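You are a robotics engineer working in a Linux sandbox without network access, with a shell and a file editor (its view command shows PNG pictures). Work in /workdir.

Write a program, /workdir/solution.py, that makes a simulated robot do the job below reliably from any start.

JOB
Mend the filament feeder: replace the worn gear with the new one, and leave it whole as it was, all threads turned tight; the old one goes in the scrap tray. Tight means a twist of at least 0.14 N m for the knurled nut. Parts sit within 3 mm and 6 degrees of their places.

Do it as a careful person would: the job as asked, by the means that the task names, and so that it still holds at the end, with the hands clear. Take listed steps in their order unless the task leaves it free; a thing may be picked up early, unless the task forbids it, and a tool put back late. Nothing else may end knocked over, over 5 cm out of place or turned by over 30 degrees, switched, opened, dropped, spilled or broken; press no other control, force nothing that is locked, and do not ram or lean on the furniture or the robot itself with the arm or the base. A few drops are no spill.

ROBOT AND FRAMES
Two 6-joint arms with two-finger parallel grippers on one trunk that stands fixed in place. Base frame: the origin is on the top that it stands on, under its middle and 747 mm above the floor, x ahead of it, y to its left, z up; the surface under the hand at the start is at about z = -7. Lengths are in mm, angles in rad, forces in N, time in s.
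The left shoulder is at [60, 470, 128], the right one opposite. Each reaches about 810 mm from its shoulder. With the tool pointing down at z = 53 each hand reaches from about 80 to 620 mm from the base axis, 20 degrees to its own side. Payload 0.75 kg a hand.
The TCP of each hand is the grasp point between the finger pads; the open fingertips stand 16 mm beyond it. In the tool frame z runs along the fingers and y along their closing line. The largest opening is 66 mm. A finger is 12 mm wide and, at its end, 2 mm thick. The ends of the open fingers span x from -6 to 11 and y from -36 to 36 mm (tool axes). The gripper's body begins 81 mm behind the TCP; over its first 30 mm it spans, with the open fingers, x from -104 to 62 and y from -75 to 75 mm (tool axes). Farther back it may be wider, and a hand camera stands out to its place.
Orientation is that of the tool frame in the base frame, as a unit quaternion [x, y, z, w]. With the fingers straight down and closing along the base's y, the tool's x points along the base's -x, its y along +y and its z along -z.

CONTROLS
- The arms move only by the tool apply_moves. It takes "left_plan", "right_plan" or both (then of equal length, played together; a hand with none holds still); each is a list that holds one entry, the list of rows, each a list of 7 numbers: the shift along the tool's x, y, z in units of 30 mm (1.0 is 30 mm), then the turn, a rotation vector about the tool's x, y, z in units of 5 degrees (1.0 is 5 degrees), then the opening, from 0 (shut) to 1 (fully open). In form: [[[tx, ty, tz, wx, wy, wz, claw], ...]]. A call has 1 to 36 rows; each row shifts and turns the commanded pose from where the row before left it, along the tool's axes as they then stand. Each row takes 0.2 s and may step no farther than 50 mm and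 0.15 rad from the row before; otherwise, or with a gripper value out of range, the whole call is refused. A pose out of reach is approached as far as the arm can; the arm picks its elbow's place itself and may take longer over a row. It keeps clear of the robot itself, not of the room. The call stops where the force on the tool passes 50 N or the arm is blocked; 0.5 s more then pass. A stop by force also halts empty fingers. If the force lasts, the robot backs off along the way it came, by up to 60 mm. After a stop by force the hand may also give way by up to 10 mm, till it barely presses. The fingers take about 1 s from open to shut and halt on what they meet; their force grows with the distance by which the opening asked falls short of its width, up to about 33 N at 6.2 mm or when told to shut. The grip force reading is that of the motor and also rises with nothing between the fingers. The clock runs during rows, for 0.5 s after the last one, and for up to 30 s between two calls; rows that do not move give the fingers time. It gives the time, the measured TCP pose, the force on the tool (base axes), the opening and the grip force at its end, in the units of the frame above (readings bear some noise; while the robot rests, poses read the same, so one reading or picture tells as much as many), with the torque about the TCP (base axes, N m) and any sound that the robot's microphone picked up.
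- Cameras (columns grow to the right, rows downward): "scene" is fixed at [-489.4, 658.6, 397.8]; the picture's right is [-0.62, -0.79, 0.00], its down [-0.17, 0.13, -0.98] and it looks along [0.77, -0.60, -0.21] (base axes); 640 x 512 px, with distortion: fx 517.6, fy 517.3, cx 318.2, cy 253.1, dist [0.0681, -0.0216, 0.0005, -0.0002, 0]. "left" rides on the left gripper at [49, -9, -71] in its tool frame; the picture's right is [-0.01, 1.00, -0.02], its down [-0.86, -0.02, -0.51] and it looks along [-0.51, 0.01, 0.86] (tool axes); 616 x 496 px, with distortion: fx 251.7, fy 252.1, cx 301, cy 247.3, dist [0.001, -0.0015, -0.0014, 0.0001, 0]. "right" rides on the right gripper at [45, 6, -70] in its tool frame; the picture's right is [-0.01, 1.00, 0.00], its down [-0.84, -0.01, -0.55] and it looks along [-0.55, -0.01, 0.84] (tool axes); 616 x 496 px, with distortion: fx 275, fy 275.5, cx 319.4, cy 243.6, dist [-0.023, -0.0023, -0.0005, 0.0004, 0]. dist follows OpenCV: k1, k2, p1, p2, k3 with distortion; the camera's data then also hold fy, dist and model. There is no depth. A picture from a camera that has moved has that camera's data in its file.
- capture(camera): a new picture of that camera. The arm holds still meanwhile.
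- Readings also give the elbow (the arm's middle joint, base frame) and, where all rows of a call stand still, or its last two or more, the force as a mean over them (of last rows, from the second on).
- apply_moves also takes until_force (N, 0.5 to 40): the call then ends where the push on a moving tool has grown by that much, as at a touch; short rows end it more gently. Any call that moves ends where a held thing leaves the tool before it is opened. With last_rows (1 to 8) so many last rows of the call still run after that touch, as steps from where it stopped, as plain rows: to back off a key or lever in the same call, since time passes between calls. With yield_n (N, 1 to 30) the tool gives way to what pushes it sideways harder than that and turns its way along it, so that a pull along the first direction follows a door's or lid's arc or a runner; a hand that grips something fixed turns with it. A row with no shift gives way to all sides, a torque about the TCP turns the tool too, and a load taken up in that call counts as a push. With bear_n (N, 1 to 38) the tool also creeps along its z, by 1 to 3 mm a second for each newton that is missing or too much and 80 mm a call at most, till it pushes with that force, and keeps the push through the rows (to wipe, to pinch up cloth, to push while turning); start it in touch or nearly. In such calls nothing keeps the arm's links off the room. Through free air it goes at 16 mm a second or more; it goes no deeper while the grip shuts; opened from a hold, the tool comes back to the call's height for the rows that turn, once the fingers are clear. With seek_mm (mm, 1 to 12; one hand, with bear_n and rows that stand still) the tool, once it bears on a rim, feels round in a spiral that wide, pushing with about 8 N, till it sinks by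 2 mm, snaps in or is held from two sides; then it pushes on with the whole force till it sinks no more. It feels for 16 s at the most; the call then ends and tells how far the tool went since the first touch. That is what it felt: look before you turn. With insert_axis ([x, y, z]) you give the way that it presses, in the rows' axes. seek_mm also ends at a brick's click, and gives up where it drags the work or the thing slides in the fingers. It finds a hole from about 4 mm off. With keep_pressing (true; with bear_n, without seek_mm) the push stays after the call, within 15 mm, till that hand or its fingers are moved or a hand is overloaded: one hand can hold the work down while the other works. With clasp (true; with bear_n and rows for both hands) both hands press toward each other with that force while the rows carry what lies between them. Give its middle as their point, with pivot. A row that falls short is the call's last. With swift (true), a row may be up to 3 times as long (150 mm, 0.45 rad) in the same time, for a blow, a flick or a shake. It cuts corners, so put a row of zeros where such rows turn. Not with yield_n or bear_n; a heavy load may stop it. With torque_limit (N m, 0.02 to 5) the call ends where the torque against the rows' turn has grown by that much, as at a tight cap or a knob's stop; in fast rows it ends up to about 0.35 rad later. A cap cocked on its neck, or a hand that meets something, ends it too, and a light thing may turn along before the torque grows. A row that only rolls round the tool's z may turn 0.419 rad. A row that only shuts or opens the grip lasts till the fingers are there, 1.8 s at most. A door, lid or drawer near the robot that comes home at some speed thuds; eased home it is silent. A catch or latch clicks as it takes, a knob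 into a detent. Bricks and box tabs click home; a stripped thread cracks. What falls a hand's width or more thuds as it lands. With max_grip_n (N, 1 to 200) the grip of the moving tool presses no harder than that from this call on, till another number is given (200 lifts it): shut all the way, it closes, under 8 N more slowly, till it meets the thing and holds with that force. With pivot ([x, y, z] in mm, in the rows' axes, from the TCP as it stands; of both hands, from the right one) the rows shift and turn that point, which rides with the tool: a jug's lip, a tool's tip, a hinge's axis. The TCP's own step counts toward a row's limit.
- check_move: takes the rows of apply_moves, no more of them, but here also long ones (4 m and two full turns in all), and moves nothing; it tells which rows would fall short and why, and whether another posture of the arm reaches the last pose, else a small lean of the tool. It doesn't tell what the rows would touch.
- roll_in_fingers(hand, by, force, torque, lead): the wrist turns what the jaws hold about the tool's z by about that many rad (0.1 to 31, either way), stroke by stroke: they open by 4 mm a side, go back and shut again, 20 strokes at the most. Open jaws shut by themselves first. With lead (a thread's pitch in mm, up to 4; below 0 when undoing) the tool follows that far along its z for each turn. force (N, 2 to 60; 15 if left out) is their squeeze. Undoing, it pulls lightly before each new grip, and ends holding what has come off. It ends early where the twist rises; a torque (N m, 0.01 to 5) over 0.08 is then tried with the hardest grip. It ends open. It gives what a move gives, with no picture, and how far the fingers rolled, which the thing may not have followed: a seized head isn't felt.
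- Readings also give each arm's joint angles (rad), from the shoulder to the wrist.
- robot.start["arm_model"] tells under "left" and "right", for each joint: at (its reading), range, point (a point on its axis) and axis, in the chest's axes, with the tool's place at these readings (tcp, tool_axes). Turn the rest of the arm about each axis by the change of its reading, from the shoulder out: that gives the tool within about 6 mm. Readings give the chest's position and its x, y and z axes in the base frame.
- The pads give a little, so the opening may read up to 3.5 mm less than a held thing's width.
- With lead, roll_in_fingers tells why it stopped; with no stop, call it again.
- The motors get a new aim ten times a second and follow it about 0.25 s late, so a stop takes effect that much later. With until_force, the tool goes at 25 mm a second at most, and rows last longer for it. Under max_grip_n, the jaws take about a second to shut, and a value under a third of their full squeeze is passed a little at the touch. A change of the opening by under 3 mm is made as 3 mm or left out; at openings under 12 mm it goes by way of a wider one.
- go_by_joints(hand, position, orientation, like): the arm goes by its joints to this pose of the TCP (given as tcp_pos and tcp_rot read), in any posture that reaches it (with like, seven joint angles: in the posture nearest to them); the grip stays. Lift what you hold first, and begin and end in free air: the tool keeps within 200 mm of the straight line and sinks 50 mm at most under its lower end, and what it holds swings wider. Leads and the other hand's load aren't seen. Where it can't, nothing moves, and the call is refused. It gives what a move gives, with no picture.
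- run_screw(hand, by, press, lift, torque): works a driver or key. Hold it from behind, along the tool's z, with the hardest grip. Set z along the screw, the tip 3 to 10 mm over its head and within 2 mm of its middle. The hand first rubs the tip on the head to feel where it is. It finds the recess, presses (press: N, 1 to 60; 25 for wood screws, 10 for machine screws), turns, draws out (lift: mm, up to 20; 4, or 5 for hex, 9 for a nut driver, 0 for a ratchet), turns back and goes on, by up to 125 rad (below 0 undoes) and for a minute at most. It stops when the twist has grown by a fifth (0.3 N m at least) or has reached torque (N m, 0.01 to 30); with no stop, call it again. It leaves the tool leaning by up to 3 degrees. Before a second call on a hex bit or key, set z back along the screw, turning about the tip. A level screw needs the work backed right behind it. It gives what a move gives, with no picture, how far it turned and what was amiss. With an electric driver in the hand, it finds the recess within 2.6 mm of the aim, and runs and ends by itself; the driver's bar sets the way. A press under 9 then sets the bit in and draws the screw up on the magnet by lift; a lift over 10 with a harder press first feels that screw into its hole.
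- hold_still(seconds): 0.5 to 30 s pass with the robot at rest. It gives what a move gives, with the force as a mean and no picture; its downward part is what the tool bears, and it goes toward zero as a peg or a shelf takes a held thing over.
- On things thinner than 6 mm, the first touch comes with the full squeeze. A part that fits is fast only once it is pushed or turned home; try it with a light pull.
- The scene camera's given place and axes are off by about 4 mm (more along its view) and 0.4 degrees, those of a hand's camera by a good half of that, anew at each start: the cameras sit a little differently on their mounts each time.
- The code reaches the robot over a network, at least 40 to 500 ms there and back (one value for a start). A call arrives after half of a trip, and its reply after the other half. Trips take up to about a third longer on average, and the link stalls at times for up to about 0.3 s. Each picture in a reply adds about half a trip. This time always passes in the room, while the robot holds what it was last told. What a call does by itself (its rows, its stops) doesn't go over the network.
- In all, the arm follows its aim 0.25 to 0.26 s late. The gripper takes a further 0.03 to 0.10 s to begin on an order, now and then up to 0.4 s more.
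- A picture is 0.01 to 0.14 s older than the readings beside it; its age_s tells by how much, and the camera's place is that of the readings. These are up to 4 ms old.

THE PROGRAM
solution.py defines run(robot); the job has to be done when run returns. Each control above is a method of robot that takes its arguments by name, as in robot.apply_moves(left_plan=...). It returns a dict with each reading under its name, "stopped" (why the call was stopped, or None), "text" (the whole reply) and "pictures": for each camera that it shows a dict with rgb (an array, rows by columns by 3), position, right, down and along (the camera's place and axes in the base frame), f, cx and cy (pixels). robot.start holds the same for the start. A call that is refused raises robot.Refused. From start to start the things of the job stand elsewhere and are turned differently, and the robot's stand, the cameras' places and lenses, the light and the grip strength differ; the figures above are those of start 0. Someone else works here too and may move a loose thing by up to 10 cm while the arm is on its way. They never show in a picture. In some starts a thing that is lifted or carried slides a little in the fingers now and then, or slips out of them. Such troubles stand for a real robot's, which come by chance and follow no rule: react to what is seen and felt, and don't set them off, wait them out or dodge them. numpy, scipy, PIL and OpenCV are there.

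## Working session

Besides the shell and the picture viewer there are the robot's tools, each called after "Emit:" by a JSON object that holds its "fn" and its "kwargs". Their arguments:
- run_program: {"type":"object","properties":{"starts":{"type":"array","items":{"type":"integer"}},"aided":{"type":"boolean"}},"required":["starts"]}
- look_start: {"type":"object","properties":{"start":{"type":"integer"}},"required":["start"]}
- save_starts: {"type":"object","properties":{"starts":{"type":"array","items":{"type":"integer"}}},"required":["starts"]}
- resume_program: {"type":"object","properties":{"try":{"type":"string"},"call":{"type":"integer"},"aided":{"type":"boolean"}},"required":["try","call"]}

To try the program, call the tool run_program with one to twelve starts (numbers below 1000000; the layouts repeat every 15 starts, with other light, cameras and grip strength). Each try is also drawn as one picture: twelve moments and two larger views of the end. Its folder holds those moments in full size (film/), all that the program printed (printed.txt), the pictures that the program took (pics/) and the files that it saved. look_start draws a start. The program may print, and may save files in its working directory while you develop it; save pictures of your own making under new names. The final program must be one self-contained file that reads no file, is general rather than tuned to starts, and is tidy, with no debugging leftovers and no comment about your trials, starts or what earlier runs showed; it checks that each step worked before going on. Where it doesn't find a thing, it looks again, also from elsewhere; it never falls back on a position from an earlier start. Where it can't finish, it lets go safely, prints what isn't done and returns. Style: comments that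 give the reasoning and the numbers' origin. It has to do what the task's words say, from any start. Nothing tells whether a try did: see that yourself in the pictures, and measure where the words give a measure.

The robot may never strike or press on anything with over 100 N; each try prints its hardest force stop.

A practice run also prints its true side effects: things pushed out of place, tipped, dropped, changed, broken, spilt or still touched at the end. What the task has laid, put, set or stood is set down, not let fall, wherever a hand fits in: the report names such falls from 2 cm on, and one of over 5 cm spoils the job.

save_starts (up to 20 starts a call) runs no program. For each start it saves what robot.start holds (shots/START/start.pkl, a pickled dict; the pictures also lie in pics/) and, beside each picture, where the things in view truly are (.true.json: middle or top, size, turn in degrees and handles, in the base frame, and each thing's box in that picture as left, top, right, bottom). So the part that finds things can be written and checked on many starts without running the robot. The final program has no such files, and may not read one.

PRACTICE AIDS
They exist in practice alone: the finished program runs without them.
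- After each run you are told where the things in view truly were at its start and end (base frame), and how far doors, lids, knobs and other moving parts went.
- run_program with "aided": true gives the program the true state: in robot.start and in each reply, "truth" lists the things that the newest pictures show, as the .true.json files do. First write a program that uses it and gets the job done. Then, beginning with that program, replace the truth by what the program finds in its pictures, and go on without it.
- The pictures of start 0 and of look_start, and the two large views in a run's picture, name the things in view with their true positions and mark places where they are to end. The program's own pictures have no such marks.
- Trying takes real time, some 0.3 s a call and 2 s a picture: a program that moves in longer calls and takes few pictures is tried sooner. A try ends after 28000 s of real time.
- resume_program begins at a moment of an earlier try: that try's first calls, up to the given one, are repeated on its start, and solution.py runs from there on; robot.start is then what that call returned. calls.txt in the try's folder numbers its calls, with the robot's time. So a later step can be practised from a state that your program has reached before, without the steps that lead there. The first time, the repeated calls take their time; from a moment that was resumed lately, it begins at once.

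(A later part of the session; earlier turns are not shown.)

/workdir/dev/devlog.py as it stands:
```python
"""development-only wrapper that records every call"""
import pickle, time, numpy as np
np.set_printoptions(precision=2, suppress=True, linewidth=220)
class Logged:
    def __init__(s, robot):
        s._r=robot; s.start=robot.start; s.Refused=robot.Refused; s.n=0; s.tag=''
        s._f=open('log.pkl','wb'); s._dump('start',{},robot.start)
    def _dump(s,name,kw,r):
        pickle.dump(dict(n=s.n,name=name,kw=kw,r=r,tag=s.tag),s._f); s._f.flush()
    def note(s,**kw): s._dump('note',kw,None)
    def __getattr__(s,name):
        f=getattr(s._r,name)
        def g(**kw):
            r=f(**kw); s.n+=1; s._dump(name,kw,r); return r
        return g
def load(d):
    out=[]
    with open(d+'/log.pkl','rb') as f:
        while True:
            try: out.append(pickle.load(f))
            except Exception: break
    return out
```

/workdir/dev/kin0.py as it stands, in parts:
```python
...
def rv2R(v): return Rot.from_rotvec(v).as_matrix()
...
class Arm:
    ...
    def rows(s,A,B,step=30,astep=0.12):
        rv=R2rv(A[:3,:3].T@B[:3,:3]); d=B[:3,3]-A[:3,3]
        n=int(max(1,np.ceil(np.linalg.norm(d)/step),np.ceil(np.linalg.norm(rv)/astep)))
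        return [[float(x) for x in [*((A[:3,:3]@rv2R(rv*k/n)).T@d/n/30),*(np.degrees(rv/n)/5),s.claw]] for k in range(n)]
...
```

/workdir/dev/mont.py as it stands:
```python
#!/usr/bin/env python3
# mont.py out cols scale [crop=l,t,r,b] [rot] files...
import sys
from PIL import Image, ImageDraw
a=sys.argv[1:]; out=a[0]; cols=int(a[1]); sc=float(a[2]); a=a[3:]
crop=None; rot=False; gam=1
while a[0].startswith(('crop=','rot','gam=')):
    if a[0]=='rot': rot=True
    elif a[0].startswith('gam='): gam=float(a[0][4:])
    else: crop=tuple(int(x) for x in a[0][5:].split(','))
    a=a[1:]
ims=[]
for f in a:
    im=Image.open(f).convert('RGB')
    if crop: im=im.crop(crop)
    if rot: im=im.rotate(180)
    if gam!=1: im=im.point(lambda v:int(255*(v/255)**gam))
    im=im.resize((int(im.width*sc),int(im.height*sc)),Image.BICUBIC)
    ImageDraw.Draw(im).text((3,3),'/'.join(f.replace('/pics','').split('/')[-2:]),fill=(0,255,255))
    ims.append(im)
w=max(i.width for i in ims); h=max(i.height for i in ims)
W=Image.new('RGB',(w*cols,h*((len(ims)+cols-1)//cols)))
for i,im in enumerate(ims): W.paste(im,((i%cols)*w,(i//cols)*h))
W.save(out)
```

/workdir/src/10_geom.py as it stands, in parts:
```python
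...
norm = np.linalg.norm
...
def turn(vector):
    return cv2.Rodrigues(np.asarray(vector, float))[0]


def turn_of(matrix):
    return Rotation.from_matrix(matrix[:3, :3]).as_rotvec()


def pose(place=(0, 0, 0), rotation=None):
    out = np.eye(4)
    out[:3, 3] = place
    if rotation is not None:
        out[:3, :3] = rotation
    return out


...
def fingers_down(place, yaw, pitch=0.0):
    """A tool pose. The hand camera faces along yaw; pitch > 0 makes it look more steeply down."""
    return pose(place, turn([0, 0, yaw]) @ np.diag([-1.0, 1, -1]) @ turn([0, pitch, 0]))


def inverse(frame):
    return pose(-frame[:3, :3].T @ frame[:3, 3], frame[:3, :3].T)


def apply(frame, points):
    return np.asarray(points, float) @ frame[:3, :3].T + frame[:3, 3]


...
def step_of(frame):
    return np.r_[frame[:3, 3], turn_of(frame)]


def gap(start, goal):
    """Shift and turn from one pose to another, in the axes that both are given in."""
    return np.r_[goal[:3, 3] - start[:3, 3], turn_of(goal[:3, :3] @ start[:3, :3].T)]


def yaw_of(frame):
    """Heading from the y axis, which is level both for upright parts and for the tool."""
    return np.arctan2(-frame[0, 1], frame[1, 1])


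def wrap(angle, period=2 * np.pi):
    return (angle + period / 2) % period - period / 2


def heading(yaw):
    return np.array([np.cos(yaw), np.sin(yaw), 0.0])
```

```bash
cd /workdir; cat > src/40_arm.py <<'EOF'
# ---------------------------------------------------------------------------
# An arm: its kinematics, and moves that allow for the friction in its joints.
# ---------------------------------------------------------------------------

class Trouble(Exception):
    """A step that did not work and that its own retries could not put right."""


JOINTS = [0, 1, 3, 4, 5, 6]  # the third of the seven readings belongs to no joint
# A joint stays put until its aim leads it by about this much (half the measured width of
# its hysteresis loop, taken at the low end so that a move rather falls short than overshoots).
PLAY = np.array([2.5, 11.5, 7.0, 3.0, 3.0, 1.0]) / 1000
FULL_OPENING = 66.0
TIP = 16.0  # the fingertips stand this far beyond the TCP
MAX_ROWS = 36


class Arm:
    def __init__(self, robot, side):
        self.robot, self.side = robot, side
        model, chest = robot.start["arm_model"][side], np.array(robot.start["chest position"])
        self.zero = np.array(model["at"])[JOINTS]
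        self.limits = np.array(model["range"])[JOINTS]
        self.pivots = np.array(model["point"])[JOINTS] + chest
        self.axes = np.array(model["axis"])[JOINTS]
        self.axes /= norm(self.axes, axis=1, keepdims=True)
        self.tool_at_zero = pose(model["tcp"] + chest, Rotation.from_matrix(np.transpose(model["tool_axes"])).as_matrix())
        self.shoulder = self.pivots[1]
        self.offsets = np.zeros(6)  # true minus read joint angles, found by calibration
        self.claw = FULL_OPENING
        self.take_in(robot.start)
        self.aim = self.joints.copy()  # rows are steps from the commanded pose, so that is tracked
        self.sag = np.zeros(6)  # where a joint would rest without friction, minus its aim
        self.given_mount = inverse(self.chain(self.joints)[0]) @ camera_pose(robot.start["pictures"][side])
        self.mount = self.given_mount

    def chain(self, joints):
        """The tool's pose and its Jacobian."""
        frame, axes, pivots = np.eye(4), [], []
        for axis, pivot, angle in zip(self.axes, self.pivots, joints - self.zero):
            axes.append(frame[:3, :3] @ axis)
            pivots.append(apply(frame, pivot))
            rotation = turn(axis * angle)
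            frame = frame @ pose(pivot - rotation @ pivot, rotation)
        tool = frame @ self.tool_at_zero
        return tool, np.vstack([np.cross(axes, tool[:3, 3] - pivots).T, np.transpose(axes)])

    def azimuth(self, place):
        return np.arctan2(place[1] - self.shoulder[1], place[0] - self.shoulder[0])

    def solve(self, goal, near=None):
        """The readings at which the tool truly has this pose, or None if it is out of reach."""
        if near is None:
            out = self.azimuth(goal[:3, 3])
            sign = np.sign(self.axes[0, 2])  # the left arm counts its waist and rolls the other way
            near = np.array([sign * out, 0.3, 1.5, 0, 1.3, sign * wrap(out - yaw_of(goal))])
        joints = near + self.offsets
        lever = np.array([1, 1, 1, 200, 200, 200.0])  # the hand is 200 mm long
        for _ in range(40):
            tool, jacobian = self.chain(joints)
            miss, jacobian = gap(tool, goal) * lever, jacobian * lever[:, None]
            if np.abs(miss).max() < 0.01:
                joints = joints - self.offsets
                inside = (joints > self.limits[:, 0] + 0.1) & (joints < self.limits[:, 1] - 0.05)
                return joints if inside.all() else None
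            step = np.linalg.solve(jacobian.T @ jacobian + np.eye(6), jacobian.T @ miss)
            joints = joints + step * min(1, 0.4 / np.abs(step).max())
        return None

    def take_in(self, reply):
        """Keep a reply's readings. The angles are rounded to 1 mrad; the TCP reading refines them."""
        self.reply = reply
        joints = np.array(reply[self.side + "_joint angles"])[JOINTS]
        tool, jacobian = self.chain(joints)
        read = pose(reply[self.side + "_tcp_pos"], Rotation.from_quat(reply[self.side + "_tcp_rot"]).as_matrix())
        trust = 1 / np.array([0.1, 0.1, 0.1, 0.001, 0.001, 0.001])
        jacobian = jacobian * trust[:, None]
        self.joints = joints + np.linalg.solve(jacobian.T @ jacobian + np.eye(6) / 0.0004 ** 2,
                                               jacobian.T @ (gap(tool, read) * trust))
        self.opening = reply[self.side + "_opening"]
        self.force = np.array(reply[self.side + "_ft_force"])

    @property
    def tool(self):
        return self.chain(self.joints + self.offsets)[0]

    def line(self, start, goal, stride):
        """Poses from start to goal. The hand turns the way that keeps its wrist off the end stop."""
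        ends = [self.azimuth(f[:3, 3]) + wrap(yaw_of(f) - self.azimuth(f[:3, 3])) for f in (start, goal)]
        spin = ends[1] - ends[0]
        lean = turn_of(start[:3, :3].T @ turn([0, 0, -spin]) @ goal[:3, :3])
        shift = goal[:3, 3] - start[:3, 3]
        count = int(np.ceil(max(norm(shift) / stride, (abs(spin) + norm(lean)) / 0.11, 1)))
        return [pose(start[:3, 3] + t * shift, turn([0, 0, t * spin]) @ start[:3, :3] @ turn(t * lean))
                for t in np.arange(1, count + 1) / count]

    def plan(self, goals, stride):
        path, start = [self.joints], self.tool
        for goal in goals:
            for frame in self.line(start, goal, stride):
                path.append(self.solve(frame, path[-1]))
                if path[-1] is None:
                    raise Trouble(f"the {self.side} arm can't reach {np.round(frame[:3, 3])}")
            start = goal
        return path

    def rows_for(self, aims):
        frames = [self.chain(aim)[0] for aim in [self.aim] + aims]
        return [self.row(step_of(inverse(a) @ b)) for a, b in zip(frames, frames[1:])]

    def row(self, step=(0, 0, 0, 0, 0, 0)):
        units = [30.0] * 3 + [np.radians(5)] * 3
        return [float(v) for v in np.divide(step, units)] + [float(self.claw / FULL_OPENING)]

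    def play(self, rows, **options):
        """Run rows; tells whether all of them were carried out as given."""
        for first in range(0, len(rows), MAX_ROWS):
            reply = self.robot.apply_moves(**{self.side + "_plan": [rows[first:first + MAX_ROWS]]}, **options)
            self.take_in(reply)
            if reply["stopped"] or any("approached as far" in key for key in reply):
                return False
        return True

    def move(self, *goals, stride=30.0, exact=False, **options):
        """Go through the goals on straight lines, stride mm a row.

        An exact move aims each joint ahead by its play, in the direction that it has to go."""
        path = self.plan(goals, stride)
        lead, aims, rest = self.aim + self.sag - self.joints, [], self.joints
        for joints in path[1:]:
            moving = np.abs(joints - rest) > 0.0006
            lead, rest = np.where(moving, np.sign(joints - rest) * PLAY, lead), np.where(moving, joints, rest)
            aims.append(joints + lead * exact - self.sag)
        if not self.play(self.rows_for(aims), **options):
            self.aim = self.joints.copy()
            return False
        self.aim = aims[-1]
        # A joint that slid slowly along trails by its whole play; of any other, only the bounds are known.
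        slid = exact & ((self.joints - path[0]) * np.sign(lead) > 0.002)
        lead = np.where(slid, lead, np.clip(self.aim + self.sag - self.joints, -PLAY, PLAY))
        self.sag = self.joints + lead - self.aim
        return True

    def settle(self, goal, within=0.5, height=1.0, tries=8):
        """Correct until the fingertips are at the goal, sideways and in height."""
        tips = pose([0, 0, TIP - 5])
        for attempt in range(tries + 1):
            miss = gap(self.tool @ tips, goal @ tips)
            if norm(miss[:2]) < within and abs(miss[2]) < height and norm(miss[3:]) < 0.015:
                return True
            if attempt < tries:
                self.move(goal, stride=5.0, exact=True)
        return False

    def set_claw(self, opening):
        self.claw = opening
        self.play([self.row()] * 3)


EOF
cat > dev/t_collect.py <<'EOF'
def camera_pose(p): return pose(p['position'],Rotation.from_matrix(np.array([p['right'],p['down'],p['along']]).T).as_matrix())
import sys; sys.path.insert(0,'/workdir/dev')
from devlog import *
def run(robot):
    robot=Logged(robot); sys.stdout=open('out.txt','w',buffering=1)
    tr={t['name']:t for t in robot.start['truth']}
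    f=np.array(tr['feeder cover']['centre']); fy=np.radians(tr['feeder cover']['yaw'])
    A={s:Arm(robot,s) for s in ('left','right')}
    def cap(a,tag):
        robot.tag=tag; robot.note(q=a.joints,side=a.side,opening=a.opening); robot.capture(camera=a.side)
    def mv(a,g,**k):
        ok=a.move(g,**k); print(a.side,ok,g[:3,3],gap(g,a.tool)[:3],a.sag*1000,[ (k,v) for k,v in a.reply.items() if 'hand' in k])
    for s,g in (('left',1),('right',-1)):
        a=A[s]
        mv(a,fingers_down([270,g*190,310],0,0.2)); cap(a,'survey')
        mv(a,fingers_down([170,g*190,310],0,0.5)); cap(a,'survey')
        mv(a,fingers_down([300,g*400,300],0))
    main='right' if f[1]<0 else 'left'
    for s in sorted(A,key=lambda s:s==main):
        a=A[s]; az=a.azimuth(f); g=1 if s=='left' else -1
        views=[(az+g*.3,30,130),(az+g*1.3,0,60),(az+g*2.5,10,60),(az+g*.1,30,50)] if s==main else [(az+g*.2,110,130),(az+g*.7,90,60)]
        for yaw,back,h in views:
            try: mv(a,fingers_down(f+[0,0,h]-back*heading(yaw),yaw)); cap(a,'cal')
            except Trouble as e: print(e)
        if s!=main: mv(a,fingers_down([300,g*400,300],0))
    for o in (40,22):
        a.set_claw(o); print(a.opening); cap(a,'cal')
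    rng=np.random.default_rng(0); c=f+[0,0,80]
    for i in range(8):
        g=fingers_down(c+rng.normal(size=3)*(8 if i%2 else 1),yaw); n=robot.n
        if i%2: c=g[:3,3]
        ok=a.settle(g); print('settle',ok,robot.n-n,gap(g,a.tool)[:3])
EOF
cat src/10_geom.py src/40_arm.py dev/t_collect.py > solution.py
```

```text
(no output)
```

Emit:
{"fn": "run_program", "kwargs": {"starts": [0,1,3,5,7,9,10,12], "aided": true}}

```text
start 0: the program ran to its end; ended at 74 s after 63 calls; force stops 0; side effects: none; picture: runs/005_start0/film.png
truly, at the start (base frame, mm): feeder body middle [145.0, -92.0, 40.0], turned -42.0 degrees; new gear middle [249.0, 65.0, 6.0], turned 90.0 degrees; feeder cover middle [145.0, -92.0, 71.0], turned -42.0 degrees; knurled nut middle [117.0, -66.0, 82.0], turned 49.0 degrees; knurled nut middle [173.0, -117.0, 83.0], turned 80.0 degrees; feed knob middle [146.0, -93.0, 85.0], turned -42.0 degrees; scrap tray top [232.0, -268.0, -3.0], turned -109.0 degrees; scrap tray middle [232.0, -268.0, 3.0], turned -109.0 degrees; leaflet middle [517.0, -178.0, 125.0], turned -84.0 degrees; toy crab middle [264.0, -610.0, 4.0], turned -18.0 degrees; clicker case middle [155.0, -606.0, 3.0], turned 39.0 degrees; parts tray middle [286.0, 99.0, -2.0], turned -87.0 degrees
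truly, at the end (base frame, mm): feeder body middle [145.0, -92.0, 40.0], turned -42.0 degrees; new gear middle [249.0, 65.0, 6.0], turned 90.0 degrees; feeder cover middle [145.0, -92.0, 71.0], turned -42.0 degrees; knurled nut middle [117.0, -66.0, 82.0], turned 49.0 degrees; knurled nut middle [173.0, -117.0, 83.0], turned 80.0 degrees; feed knob middle [146.0, -93.0, 85.0], turned -42.0 degrees; scrap tray top [232.0, -268.0, -3.0], turned -109.0 degrees; scrap tray middle [232.0, -268.0, 3.0], turned -109.0 degrees; parts tray middle [286.0, 99.0, -2.0], turned -87.0 degrees; leaflet middle [517.0, -178.0, 125.0], turned -84.0 degrees

start 1: the program ran to its end; ended at 81 s after 70 calls; force stops 0; side effects: none; picture: runs/005_start1/film.png
truly, at the start (base frame, mm): feeder body middle [138.0, 52.0, 40.0], turned 109.0 degrees; idler bearing middle [144.0, 34.0, 51.0], turned 109.0 degrees; new gear middle [249.0, -97.0, 6.0], turned -110.0 degrees; feeder cover middle [138.0, 52.0, 71.0], turned 109.0 degrees; knurled nut middle [150.0, 16.0, 82.0], turned 109.0 degrees; knurled nut middle [126.0, 88.0, 82.0], turned -62.0 degrees; feed knob middle [137.0, 54.0, 85.0], turned 109.0 degrees; worn gear middle [137.0, 54.0, 55.0], turned 109.0 degrees; scrap tray top [22.0, 236.0, -4.0], turned 122.0 degrees; parts tray middle [242.0, -154.0, -3.0], turned 144.0 degrees; scrap tray middle [22.0, 236.0, 2.0], turned 122.0 degrees
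truly, at the end (base frame, mm): feeder body middle [138.0, 52.0, 40.0], turned 109.0 degrees; idler bearing middle [144.0, 34.0, 51.0], turned 109.0 degrees; new gear middle [249.0, -97.0, 6.0], turned -110.0 degrees; feeder cover middle [138.0, 52.0, 71.0], turned 109.0 degrees; knurled nut middle [150.0, 16.0, 82.0], turned 109.0 degrees; knurled nut middle [126.0, 88.0, 82.0], turned -62.0 degrees; feed knob middle [137.0, 54.0, 85.0], turned 109.0 degrees; worn gear middle [137.0, 54.0, 55.0], turned 109.0 degrees; scrap tray top [22.0, 236.0, -4.0], turned 122.0 degrees; parts tray middle [242.0, -154.0, -3.0], turned 144.0 degrees; scrap tray middle [22.0, 236.0, 2.0], turned 122.0 degrees; leaflet middle [-157.0, -117.0, 124.0], turned 129.0 degrees

start 3: the program ran to its end; ended at 85 s after 66 calls; force stops 0; side effects: none; picture: runs/005_start3/film.png
truly, at the start (base frame, mm): feeder body middle [169.0, 3.0, 42.0], turned -19.0 degrees; idler bearing middle [152.0, 9.0, 54.0], turned -19.0 degrees; new gear middle [200.0, 222.0, 8.0], turned -145.0 degrees; feeder cover middle [169.0, 3.0, 74.0], turned -19.0 degrees; knurled nut middle [133.0, 15.0, 84.0], turned -19.0 degrees; knurled nut middle [205.0, -9.0, 85.0], turned 153.0 degrees; feed knob middle [171.0, 3.0, 88.0], turned -19.0 degrees; worn gear middle [171.0, 3.0, 58.0], turned -19.0 degrees; scrap tray top [219.0, -164.0, -1.0], turned -101.0 degrees; scrap tray middle [219.0, -164.0, 5.0], turned -101.0 degrees; leaflet middle [523.0, 63.0, 127.0], turned -75.0 degrees; parts tray middle [259.0, 258.0, -1.0], turned -89.0 degrees; toy crab middle [425.0, -395.0, 6.0], turned 42.0 degrees
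truly, at the end (base frame, mm): feeder body middle [169.0, 3.0, 42.0], turned -19.0 degrees; idler bearing middle [152.0, 9.0, 54.0], turned -19.0 degrees; new gear middle [200.0, 222.0, 8.0], turned -145.0 degrees; feeder cover middle [169.0, 3.0, 74.0], turned -19.0 degrees; knurled nut middle [133.0, 15.0, 84.0], turned -19.0 degrees; knurled nut middle [205.0, -9.0, 85.0], turned 153.0 degrees; feed knob middle [171.0, 3.0, 88.0], turned -19.0 degrees; worn gear middle [171.0, 3.0, 58.0], turned -19.0 degrees; scrap tray top [219.0, -164.0, -1.0], turned -101.0 degrees; scrap tray middle [219.0, -164.0, 5.0], turned -101.0 degrees; clicker case middle [292.0, -438.0, 5.0], turned -29.0 degrees; toy crab middle [425.0, -395.0, 6.0], turned 42.0 degrees; parts tray middle [259.0, 258.0, -1.0], turned -89.0 degrees; leaflet middle [523.0, 63.0, 127.0], turned -75.0 degrees

start 5: the program ran to its end; ended at 75 s after 54 calls; force stops 0; side effects: none; picture: runs/005_start5/film.png
truly, at the start (base frame, mm): feeder body middle [124.0, -91.0, 46.0], turned 64.0 degrees; idler bearing middle [116.0, -107.0, 58.0], turned 64.0 degrees; feeder cover middle [124.0, -91.0, 77.0], turned 64.0 degrees; knurled nut middle [107.0, -124.0, 88.0], turned 173.0 degrees; knurled nut middle [140.0, -57.0, 87.0], turned 64.0 degrees; feed knob middle [125.0, -89.0, 91.0], turned 64.0 degrees; worn gear middle [125.0, -89.0, 61.0], turned 64.0 degrees; scrap tray top [231.0, 27.0, 3.0], turned 49.0 degrees; toy crab middle [326.0, 383.0, 11.0], turned 172.0 degrees; clicker case middle [417.0, 273.0, 9.0], turned 109.0 degrees
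truly, at the end (base frame, mm): feeder body middle [124.0, -91.0, 46.0], turned 64.0 degrees; idler bearing middle [116.0, -107.0, 58.0], turned 64.0 degrees; new gear middle [11.0, -158.0, 12.0], turned 90.0 degrees; feeder cover middle [124.0, -91.0, 77.0], turned 64.0 degrees; knurled nut middle [107.0, -124.0, 88.0], turned 173.0 degrees; knurled nut middle [140.0, -57.0, 87.0], turned 64.0 degrees; feed knob middle [125.0, -89.0, 91.0], turned 64.0 degrees; worn gear middle [125.0, -89.0, 61.0], turned 64.0 degrees; scrap tray top [231.0, 27.0, 3.0], turned 49.0 degrees; scrap tray middle [231.0, 27.0, 9.0], turned 49.0 degrees; parts tray middle [-68.0, -170.0, 3.0], turned 56.0 degrees; toy crab middle [326.0, 383.0, 11.0], turned 172.0 degrees; clicker case middle [417.0, 273.0, 9.0], turned 109.0 degrees; leaflet middle [-224.0, 33.0, 131.0], turned 57.0 degrees

start 7: the program ran to its end; ended at 67 s after 58 calls; force stops 0; side effects: none; picture: runs/005_start7/film.png
truly, at the start (base frame, mm): feeder body middle [196.0, 55.0, 43.0], turned -171.0 degrees; idler bearing middle [215.0, 58.0, 54.0], turned -171.0 degrees; new gear middle [268.0, -82.0, 9.0], turned -75.0 degrees; feeder cover middle [196.0, 55.0, 74.0], turned -171.0 degrees; knurled nut middle [234.0, 61.0, 85.0], turned -171.0 degrees; feed knob middle [194.0, 55.0, 88.0], turned -171.0 degrees; worn gear middle [194.0, 55.0, 58.0], turned -171.0 degrees; scrap tray top [34.0, 174.0, -2.0], turned 137.0 degrees; parts tray middle [256.0, -156.0, 0.0], turned 125.0 degrees; scrap tray middle [34.0, 174.0, 4.0], turned 137.0 degrees
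truly, at the end (base frame, mm): feeder body middle [196.0, 55.0, 43.0], turned -171.0 degrees; idler bearing middle [215.0, 58.0, 54.0], turned -171.0 degrees; new gear middle [268.0, -82.0, 9.0], turned -75.0 degrees; feeder cover middle [196.0, 55.0, 74.0], turned -171.0 degrees; knurled nut middle [234.0, 61.0, 85.0], turned -171.0 degrees; feed knob middle [194.0, 55.0, 88.0], turned -171.0 degrees; worn gear middle [194.0, 55.0, 58.0], turned -171.0 degrees; scrap tray top [34.0, 174.0, -2.0], turned 137.0 degrees; parts tray middle [256.0, -156.0, 0.0], turned 125.0 degrees; scrap tray middle [34.0, 174.0, 4.0], turned 137.0 degrees; leaflet middle [-128.0, -157.0, 127.0], turned 126.0 degrees

start 9: the program ran to its end; ended at 91 s after 72 calls; force stops 0; side effects: none; picture: runs/005_start9/film.png
truly, at the start (base frame, mm): feeder body middle [317.0, -67.0, 38.0], turned -50.0 degrees; idler bearing middle [305.0, -53.0, 49.0], turned -50.0 degrees; new gear middle [192.0, 120.0, 4.0], turned -16.0 degrees; feeder cover middle [317.0, -67.0, 69.0], turned -50.0 degrees; knurled nut middle [292.0, -39.0, 80.0], turned 171.0 degrees; knurled nut middle [341.0, -95.0, 79.0], turned 54.0 degrees; feed knob middle [318.0, -69.0, 82.0], turned -50.0 degrees; worn gear middle [318.0, -69.0, 53.0], turned -50.0 degrees; scrap tray top [228.0, -288.0, -6.0], turned -70.0 degrees; parts tray middle [235.0, 132.0, -5.0], turned -94.0 degrees; leaflet middle [545.0, -114.0, 123.0], turned -84.0 degrees; scrap tray middle [228.0, -288.0, 0.0], turned -70.0 degrees; toy crab middle [334.0, -534.0, 2.0], turned -29.0 degrees
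truly, at the end (base frame, mm): feeder body middle [317.0, -67.0, 38.0], turned -50.0 degrees; idler bearing middle [305.0, -53.0, 49.0], turned -50.0 degrees; new gear middle [192.0, 120.0, 4.0], turned -16.0 degrees; feeder cover middle [317.0, -67.0, 69.0], turned -50.0 degrees; knurled nut middle [292.0, -39.0, 80.0], turned 171.0 degrees; knurled nut middle [341.0, -95.0, 79.0], turned 54.0 degrees; feed knob middle [318.0, -69.0, 82.0], turned -50.0 degrees; worn gear middle [318.0, -69.0, 53.0], turned -50.0 degrees; scrap tray top [228.0, -288.0, -6.0], turned -70.0 degrees; leaflet middle [545.0, -114.0, 123.0], turned -84.0 degrees; scrap tray middle [228.0, -288.0, 0.0], turned -70.0 degrees; parts tray middle [235.0, 132.0, -5.0], turned -94.0 degrees

start 10: the program ran to its end; ended at 60 s after 45 calls; force stops 0; side effects: none; picture: runs/005_start10/film.png
truly, at the start (base frame, mm): feeder body middle [120.0, -50.0, 42.0], turned -81.0 degrees; idler bearing middle [117.0, -32.0, 54.0], turned -81.0 degrees; new gear middle [263.0, 63.0, 8.0], turned 166.0 degrees; feeder cover middle [120.0, -50.0, 74.0], turned -81.0 degrees; knurled nut middle [114.0, -13.0, 84.0], turned 130.0 degrees; knurled nut middle [126.0, -87.0, 84.0], turned -81.0 degrees; feed knob middle [120.0, -52.0, 87.0], turned -81.0 degrees; worn gear middle [120.0, -52.0, 58.0], turned -81.0 degrees; scrap tray top [194.0, -273.0, -2.0], turned -124.0 degrees; parts tray middle [296.0, 121.0, -1.0], turned -78.0 degrees; leaflet middle [531.0, 25.0, 127.0], turned -89.0 degrees; scrap tray middle [194.0, -273.0, 4.0], turned -124.0 degrees; toy crab middle [391.0, -562.0, 6.0], turned 48.0 degrees; clicker case middle [204.0, -576.0, 5.0], turned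 39.0 degrees
truly, at the end (base frame, mm): feeder body middle [120.0, -50.0, 42.0], turned -81.0 degrees; idler bearing middle [117.0, -32.0, 54.0], turned -81.0 degrees; new gear middle [263.0, 63.0, 8.0], turned 166.0 degrees; feeder cover middle [120.0, -50.0, 74.0], turned -81.0 degrees; knurled nut middle [114.0, -13.0, 84.0], turned 130.0 degrees; knurled nut middle [126.0, -87.0, 84.0], turned -81.0 degrees; feed knob middle [120.0, -52.0, 87.0], turned -81.0 degrees; worn gear middle [120.0, -52.0, 58.0], turned -81.0 degrees; scrap tray top [194.0, -273.0, -2.0], turned -124.0 degrees; scrap tray middle [194.0, -273.0, 4.0], turned -124.0 degrees; parts tray middle [296.0, 121.0, -1.0], turned -78.0 degrees; leaflet middle [531.0, 25.0, 127.0], turned -89.0 degrees

start 12: the program ran to its end; ended at 89 s after 56 calls; force stops 0; side effects: none; picture: runs/005_start12/film.png
truly, at the start (base frame, mm): feeder body middle [321.0, -99.0, 44.0], turned -107.0 degrees; idler bearing middle [326.0, -83.0, 54.0], turned -107.0 degrees; new gear middle [260.0, 85.0, 12.0], turned -135.0 degrees; feeder cover middle [321.0, -99.0, 73.0], turned -107.0 degrees; knurled nut middle [331.0, -65.0, 84.0], turned 114.0 degrees; knurled nut middle [311.0, -133.0, 83.0], turned -111.0 degrees; feed knob middle [320.0, -101.0, 86.0], turned -107.0 degrees; worn gear middle [320.0, -101.0, 58.0], turned -107.0 degrees; scrap tray top [194.0, -228.0, 2.0], turned -85.0 degrees; parts tray middle [283.0, 127.0, 4.0], turned -78.0 degrees; scrap tray middle [194.0, -228.0, 8.0], turned -85.0 degrees; leaflet middle [581.0, -192.0, 131.0], turned -91.0 degrees; toy crab middle [339.0, -551.0, 10.0], turned 6.0 degrees; clicker case middle [201.0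, -587.0, 9.0], turned 15.0 degrees
truly, at the end (base frame, mm): feeder body middle [321.0, -99.0, 44.0], turned -107.0 degrees; idler bearing middle [326.0, -83.0, 54.0], turned -107.0 degrees; new gear middle [260.0, 85.0, 12.0], turned -135.0 degrees; feeder cover middle [321.0, -99.0, 73.0], turned -107.0 degrees; knurled nut middle [331.0, -65.0, 84.0], turned 114.0 degrees; knurled nut middle [311.0, -133.0, 83.0], turned -111.0 degrees; feed knob middle [320.0, -101.0, 86.0], turned -107.0 degrees; worn gear middle [320.0, -101.0, 58.0], turned -107.0 degrees; scrap tray top [194.0, -228.0, 2.0], turned -85.0 degrees; scrap tray middle [194.0, -228.0, 8.0], turned -85.0 degrees; leaflet middle [581.0, -192.0, 131.0], turned -91.0 degrees; parts tray middle [283.0, 127.0, 4.0], turned -78.0 degrees
```

```bash
cd /workdir; cat runs/005_start10/out.txt | cut -c1-250; grep -hE "False|reach" runs/005*/out.txt | cut -c1-300; for d in runs/005*; do grep settle $d/out.txt | awk '{printf "%s ",$3}'; echo; done
```

```text
left True [270. 190. 310.] [ 1.66 -1.48 -3.4 ] [  0.     0.     1.94   0.   -11.17  -0.26] []
left True [170. 190. 310.] [ 1.52  1.36 -1.01] [ -0.77   0.     1.94  -3.35 -11.17  -7.79] []
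left True [300. 400. 300.] [-2.78 -0.13 -0.75] [-13.16   0.     1.94  17.34  -0.4   -7.79] []
right True [ 270. -190.  310.] [-0.1  -1.34 -1.53] [ 0.    0.    6.65 -6.58 -5.97 -3.23] []
right True [ 170. -190.  310.] [ 3.72  3.33 -0.69] [  0.     7.1   -7.99 -12.05  -3.46  -0.14] []
right True [ 300. -400.  300.] [-2.81  2.65 -0.57] [-0.37  7.1  -7.99  5.78 -1.09 -0.14] []
left True [ 85.95  54.6  204.  ] [-2.47  2.03  1.79] [ 2.58  0.    4.76 -5.75 -0.87  8.63] []
left True [ 54.52  11.75 134.  ] [2.23 2.49 3.29] [  2.58  -0.61   5.36 -10.05  -0.87   1.08] []
left True [300. 400. 300.] [-2.62  1.6  -1.85] [-21.66  -4.72  18.23  16.69  -9.24 -23.16] []
right True [107.18 -77.12 204.  ] [ 0.67 -6.33 -2.11] [ 0.58  7.1   6.5  -5.05 -0.33  5.47] []
right True [120. -50. 134.] [-0.11  2.12  7.47] [ 2.55  7.1   2.52 -9.75  0.44 -4.06] []
right True [115.21 -41.22 134.  ] [ 1.78 -2.7   1.62] [  1.81   7.1    4.56 -10.44   0.44  -2.53] []
right True [112.82 -79.13 124.  ] [ 0.53  2.56 -1.86] [  1.81  10.88  -3.12 -10.44   5.32   8.84] []
40.0
22.0
settle True 4 [-0.1   0.13 -0.14]
settle True 1 [-0.06 -0.09  0.04]
settle True 5 [-0.32  0.2  -0.33]
settle True 1 [-0.36  0.08 -0.3 ]
settle True 1 [ 0.31 -0.12  0.21]
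settle True 1 [ 0.21  0.13 -0.54]
settle True 3 [0.31 0.15 0.37]
settle True 2 [ 0.08  0.12 -0.33]
settle False 8 [ 1.05 -1.5   0.52]
settle False 8 [-0.69  1.43 -1.46]
settle False 8 [ 0.25 -0.47  0.01]
settle False 8 [-0.77 -0.4   0.41]
settle False 8 [-0.24  0.16 -1.4 ]
settle False 8 [0.44 0.55 0.08]
settle False 8 [-0.88 -0.95  1.95]
settle False 8 [-0.77 -0.46 -1.09]
settle False 8 [0.79 0.75 1.97]
settle False 8 [ 0.03 -0.89 -1.17]
settle False 8 [ 0.62 -0.79 -0.45]
settle False 8 [0.51 0.78 2.47]
settle False 8 [-1.56  0.81 -0.22]
7 3 5 3 6 2 2 8 
5 8 8 1 8 8 2 3 
4 1 5 1 1 1 3 2 
7 2 4 1 2 3 8 2 
7 7 8 2 1 1 5 8 
3 8 2 2 5 3 1 3 
7 7 2 4 6 1 1 3 
6 1 8 2 8 8 8 4 
```

```bash
cd /workdir; cat > dev/fr3.py <<'EOF'
import sys,glob,cv2; sys.path.insert(0,'dev')
from devlog import *; from kin0 import *
np.set_printoptions(precision=1,formatter={'float':lambda x:'%5.1f'%x})
def seq(run,side,a,b):
    L=load(run); k=Kin(L[0]['r'],side); q,_=k.read(L[0]['r'],side); C=k.fk(q); out=[]
    for e in L:
        if e['name']=='apply_moves' and side+'_plan' in e['kw']:
            for r in e['kw'][side+'_plan'][0]: C=C@T_(rv2R(np.radians(5)*np.array(r[3:6])),30*np.array(r[:3]))
            q,_=k.read(e['r'],side); out.append((k.ik(C,q),q,len(e['kw'][side+'_plan'][0]),C,k.fk(q)))
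    out=out[a:b]; print(run)
    for (c0,q0,_,C0,T0),(c,q,n,C,T) in zip(out,out[1:]): print(n,'dc',(c-c0)*1e3,'dq',(q-q0)*1e3,'q-c',(q-c)*1e3,T[:3,3]-out[-1][4][:3,3])
seq('runs/004_start4','left',34,44)
seq('runs/005_start12','right',-28,None)
EOF
python3 dev/fr3.py
```

```text
runs/004_start4
1 dc [  2.5   5.0  -3.5   3.5   3.5   2.5] dq [  3.7   7.1  -5.1   2.5   3.8   3.0] q-c [ -2.7   2.3   5.3  -9.5   2.7  -2.1] [  2.7   0.9   1.6]
1 dc [  0.5   1.0  -0.7   0.7   0.7   0.5] dq [ -0.3   0.7  -0.8   1.5   1.4  -0.1] q-c [ -3.6   2.0   5.2  -8.7   3.4  -2.7] [  2.5   0.9   1.6]
1 dc [  0.5   1.0  -0.7   0.7   0.7   0.5] dq [  1.4   0.0  -0.0  -0.2  -0.0   0.2] q-c [ -2.7   1.0   5.8  -9.5   2.7  -3.0] [  2.0   0.8   1.6]
1 dc [  0.5   1.0  -0.7   0.7   0.7   0.5] dq [  2.7   1.0  -1.2   0.3   0.0   2.1] q-c [ -0.5   1.0   5.3  -9.9   2.0  -1.4] [  1.0   0.3   1.6]
1 dc [  0.5   1.0  -0.7   0.7   0.7   0.5] dq [  0.0   0.0   0.0   0.0   0.0   0.0] q-c [ -1.0   0.0   6.0 -10.6   1.3  -1.9] [  1.0   0.3   1.6]
1 dc [  0.5   1.0  -0.7   0.7   0.7   0.5] dq [  1.5   0.0  -0.0  -0.3  -0.0   1.9] q-c [ -0.1  -1.0   6.7 -11.5   0.6  -0.5] [  0.5   0.1   1.6]
1 dc [  0.5   1.0  -0.7   0.7   0.7   0.5] dq [  0.0   0.0   0.0   0.0   0.0   0.0] q-c [ -0.6  -2.0   7.4 -12.2  -0.1  -1.0] [  0.5   0.1   1.6]
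1 dc [  0.5   1.0  -0.7   0.7   0.7   0.5] dq [ -0.0   2.7  -0.3   2.9   1.6  -0.1] q-c [ -1.1  -0.3   7.8 -10.0   0.8  -1.5] [ -0.1   0.2   0.6]
1 dc [  0.5   1.0  -0.7   0.7   0.7   0.5] dq [ -0.0   2.0  -0.5  -0.1  -0.2  -0.0] q-c [ -1.7   0.7   8.0 -10.8  -0.1  -2.0] [  0.0   0.0   0.0]
runs/005_start12
1 dc [  8.8  -0.3 -16.0  -9.2   9.4   0.8] dq [  6.5  -4.4   0.5  -6.5   1.3  -0.2] q-c [ -0.8  22.5   4.4  -2.6  -2.4  -0.4] [  3.3  18.8  -2.1]
1 dc [ -7.8  27.1  -2.6   9.2   2.1   1.0] dq [ -3.6   3.7  -6.1   3.1  11.0   3.0] q-c [  3.4  -0.9   0.8  -8.8   6.5   1.6] [  3.7  17.7  -1.9]
1 dc [  5.8   0.4  17.6   0.2 -14.9  -4.0] dq [ -0.5   0.6   3.8   2.1 -12.2  -2.9] q-c [ -3.0  -0.7 -13.0  -6.8   9.3   2.7] [  4.5  19.1  -3.3]
1 dc [  1.4  -0.2  -0.2  -7.9   9.2   2.9] dq [  1.5   0.1   3.0  -0.3   1.1   0.1] q-c [ -2.8  -0.4  -9.8   0.8   1.2  -0.2] [  3.4  18.7  -4.2]
1 dc [ -0.2  -0.3 -17.2  -1.6   2.1   0.8] dq [  0.2   0.4  -6.0  -2.0   6.4   0.1] q-c [ -2.5   0.3   1.3   0.4   5.4  -0.9] [  3.8  18.6  -2.6]
1 dc [-11.4 -34.0  26.7   0.4  -8.7  -7.8] dq [ -3.5  -8.1  10.3  -5.3  -2.6  -4.1] q-c [  5.4  26.2 -15.1  -5.3  11.5   2.8] [  4.7  15.3  -2.0]
1 dc [ -3.4  -4.1   2.4  11.7  -0.1  -1.7] dq [ -3.0  -4.7   3.4   5.7  -3.1   1.8] q-c [  5.8  25.6 -14.1 -11.4   8.5   6.4] [  4.7  14.9  -1.0]
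1 dc [ -1.5  29.3 -21.3   0.0   9.6  -4.7] dq [ -3.0   0.6  -0.5   3.3  -0.6  -2.8] q-c [  4.3  -3.0   6.8  -8.1  -1.7   8.3] [  5.4  14.7  -1.1]
1 dc [  6.5   5.7  -6.8  -9.3   4.2  -1.9] dq [ -0.1   8.9  -7.1  -1.4  -0.0  -4.1] q-c [ -2.2   0.3   6.5  -0.2  -6.0   6.1] [  6.8  16.1  -3.0]
1 dc [  1.5 -26.3   0.3  -1.9   4.3   4.2] dq [  0.3  -1.3  -4.4  -4.9  14.0  -3.1] q-c [ -3.4  25.2   1.8  -3.2   3.8  -1.2] [  6.5  14.2  -1.1]
1 dc [  1.3  -1.9  18.6   9.1 -15.7   5.3] dq [  2.2  -5.6  11.6   2.8 -18.8   3.2] q-c [ -2.5  21.5  -5.2  -9.5   0.7  -3.2] [  5.7  15.8  -2.0]
3 dc [ 12.3 -36.7  50.2   0.2  -7.7  15.3] dq [ 11.6 -36.5  47.3   0.2  -3.4  11.9] q-c [ -3.1  21.6  -8.1  -9.5   5.1  -6.5] [ -5.3   9.3   0.2]
1 dc [  4.7  -4.7  13.8  -0.0 -10.8   7.4] dq [  7.2  -5.6  16.0  -0.1 -12.7  16.0] q-c [ -0.6  20.8  -5.9  -9.5   3.2   2.1] [ -8.8   9.8  -2.1]
1 dc [ -7.5  23.9 -16.2   0.1   7.9 -10.6] dq [ -4.3  -0.3  -0.3   2.0   0.1  -4.9] q-c [  2.6  -3.5   9.9  -7.6  -4.6   7.8] [ -7.5   9.0  -1.8]
2 dc [  8.1 -39.5  42.6  -8.0 -16.9  -2.4] dq [  6.8  -9.6  18.1  -3.8  -0.1  -6.0] q-c [  1.2  26.4 -14.6  -3.5  12.1   4.2] [-12.0   6.4  -3.0]
1 dc [ -8.6  -6.9  10.5   7.9 -10.8   5.6] dq [ -4.8 -14.3  20.5   2.0 -19.2  -0.1] q-c [  5.1  19.0  -4.6  -9.3   3.8  -1.5] [-11.5   4.1  -2.8]
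1 dc [  6.1  30.4 -24.0  -0.1  14.4   3.7] dq [  0.2   6.8  -6.5   3.2   5.4   7.2] q-c [ -0.9  -4.6  12.8  -6.0  -5.2   2.0] [-11.7   5.1  -3.9]
1 dc [  1.6   4.4  -8.5  -9.3   4.3  -4.9] dq [  1.2   7.0 -13.6  -1.7   6.5  -1.3] q-c [ -1.2  -2.0   7.8   1.6  -3.1   5.7] [-10.6   7.1  -2.9]
1 dc [  0.3 -25.6  19.1  -1.6  -8.2  -1.7] dq [  1.9   0.6   2.2  -6.5  -1.2  -1.9] q-c [  0.4  24.2  -9.1  -3.2   3.9   5.4] [-10.4   6.6  -3.8]
1 dc [ -5.0  -3.2   2.8  10.9  -1.0   0.3] dq [ -1.8  -0.8   1.5   7.4  -2.0  -5.1] q-c [  3.7  26.5 -10.3  -6.7   3.0   0.1] [-11.0   7.0  -3.9]
1 dc [  0.1  -2.4   1.3  -8.6   6.0   7.1] dq [  0.2  -2.8  -0.1  -4.6   8.4   5.2] q-c [  3.7  26.1 -11.7  -2.7   5.4  -1.9] [-11.2   5.1  -2.6]
1 dc [ -0.0   0.4   1.3   8.0 -13.5   0.2] dq [ -0.4  -3.4   3.8   3.6 -15.2   5.0] q-c [  3.2  22.2  -9.2  -7.1   3.7   3.0] [-10.5   7.0  -2.3]
1 dc [  0.4  26.9 -16.5  -7.6  13.8  -6.9] dq [  0.7   0.9   0.4  -1.7   7.3  -8.9] q-c [  3.5  -3.8   7.6  -1.2  -2.8   1.0] [-11.4   5.7  -2.8]
1 dc [ -0.3   3.0  -2.8   0.1   0.4   6.0] dq [ -0.6   2.3  -0.1  -2.2  -0.2   5.8] q-c [  3.1  -4.4  10.4  -3.5  -3.4   0.8] [-10.7   5.4  -3.8]
1 dc [  0.4   0.7  -2.7   8.2   0.6  -3.8] dq [  0.4   2.0  -5.0   2.0   0.0   1.1] q-c [  3.1  -3.1   8.1  -9.6  -4.0   5.6] [-10.5   6.8  -3.2]
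3 dc [-28.8   0.1  -9.8   0.2  11.2 -31.0] dq [-26.1   0.1  -9.0   0.3  10.0 -26.3] q-c [  5.8  -3.1   9.0  -9.5  -5.1  10.4] [ -1.1   0.4  -0.5]
1 dc [ -2.0  -0.0  -0.9  -0.1   1.2  -4.8] dq [ -3.5   1.4  -3.9   1.9   3.4 -13.8] q-c [  4.4  -1.7   6.0  -7.5  -2.8   1.3] [  0.0   0.0   0.0]
```

```bash
cd /workdir; dev/mont.py /tmp/a.png 4 0.62 $(for s in 0 5 7 12; do ls runs/005_start$s/pics/*.png | sed -n 4,7p; done)
```

```text
(no output)
```

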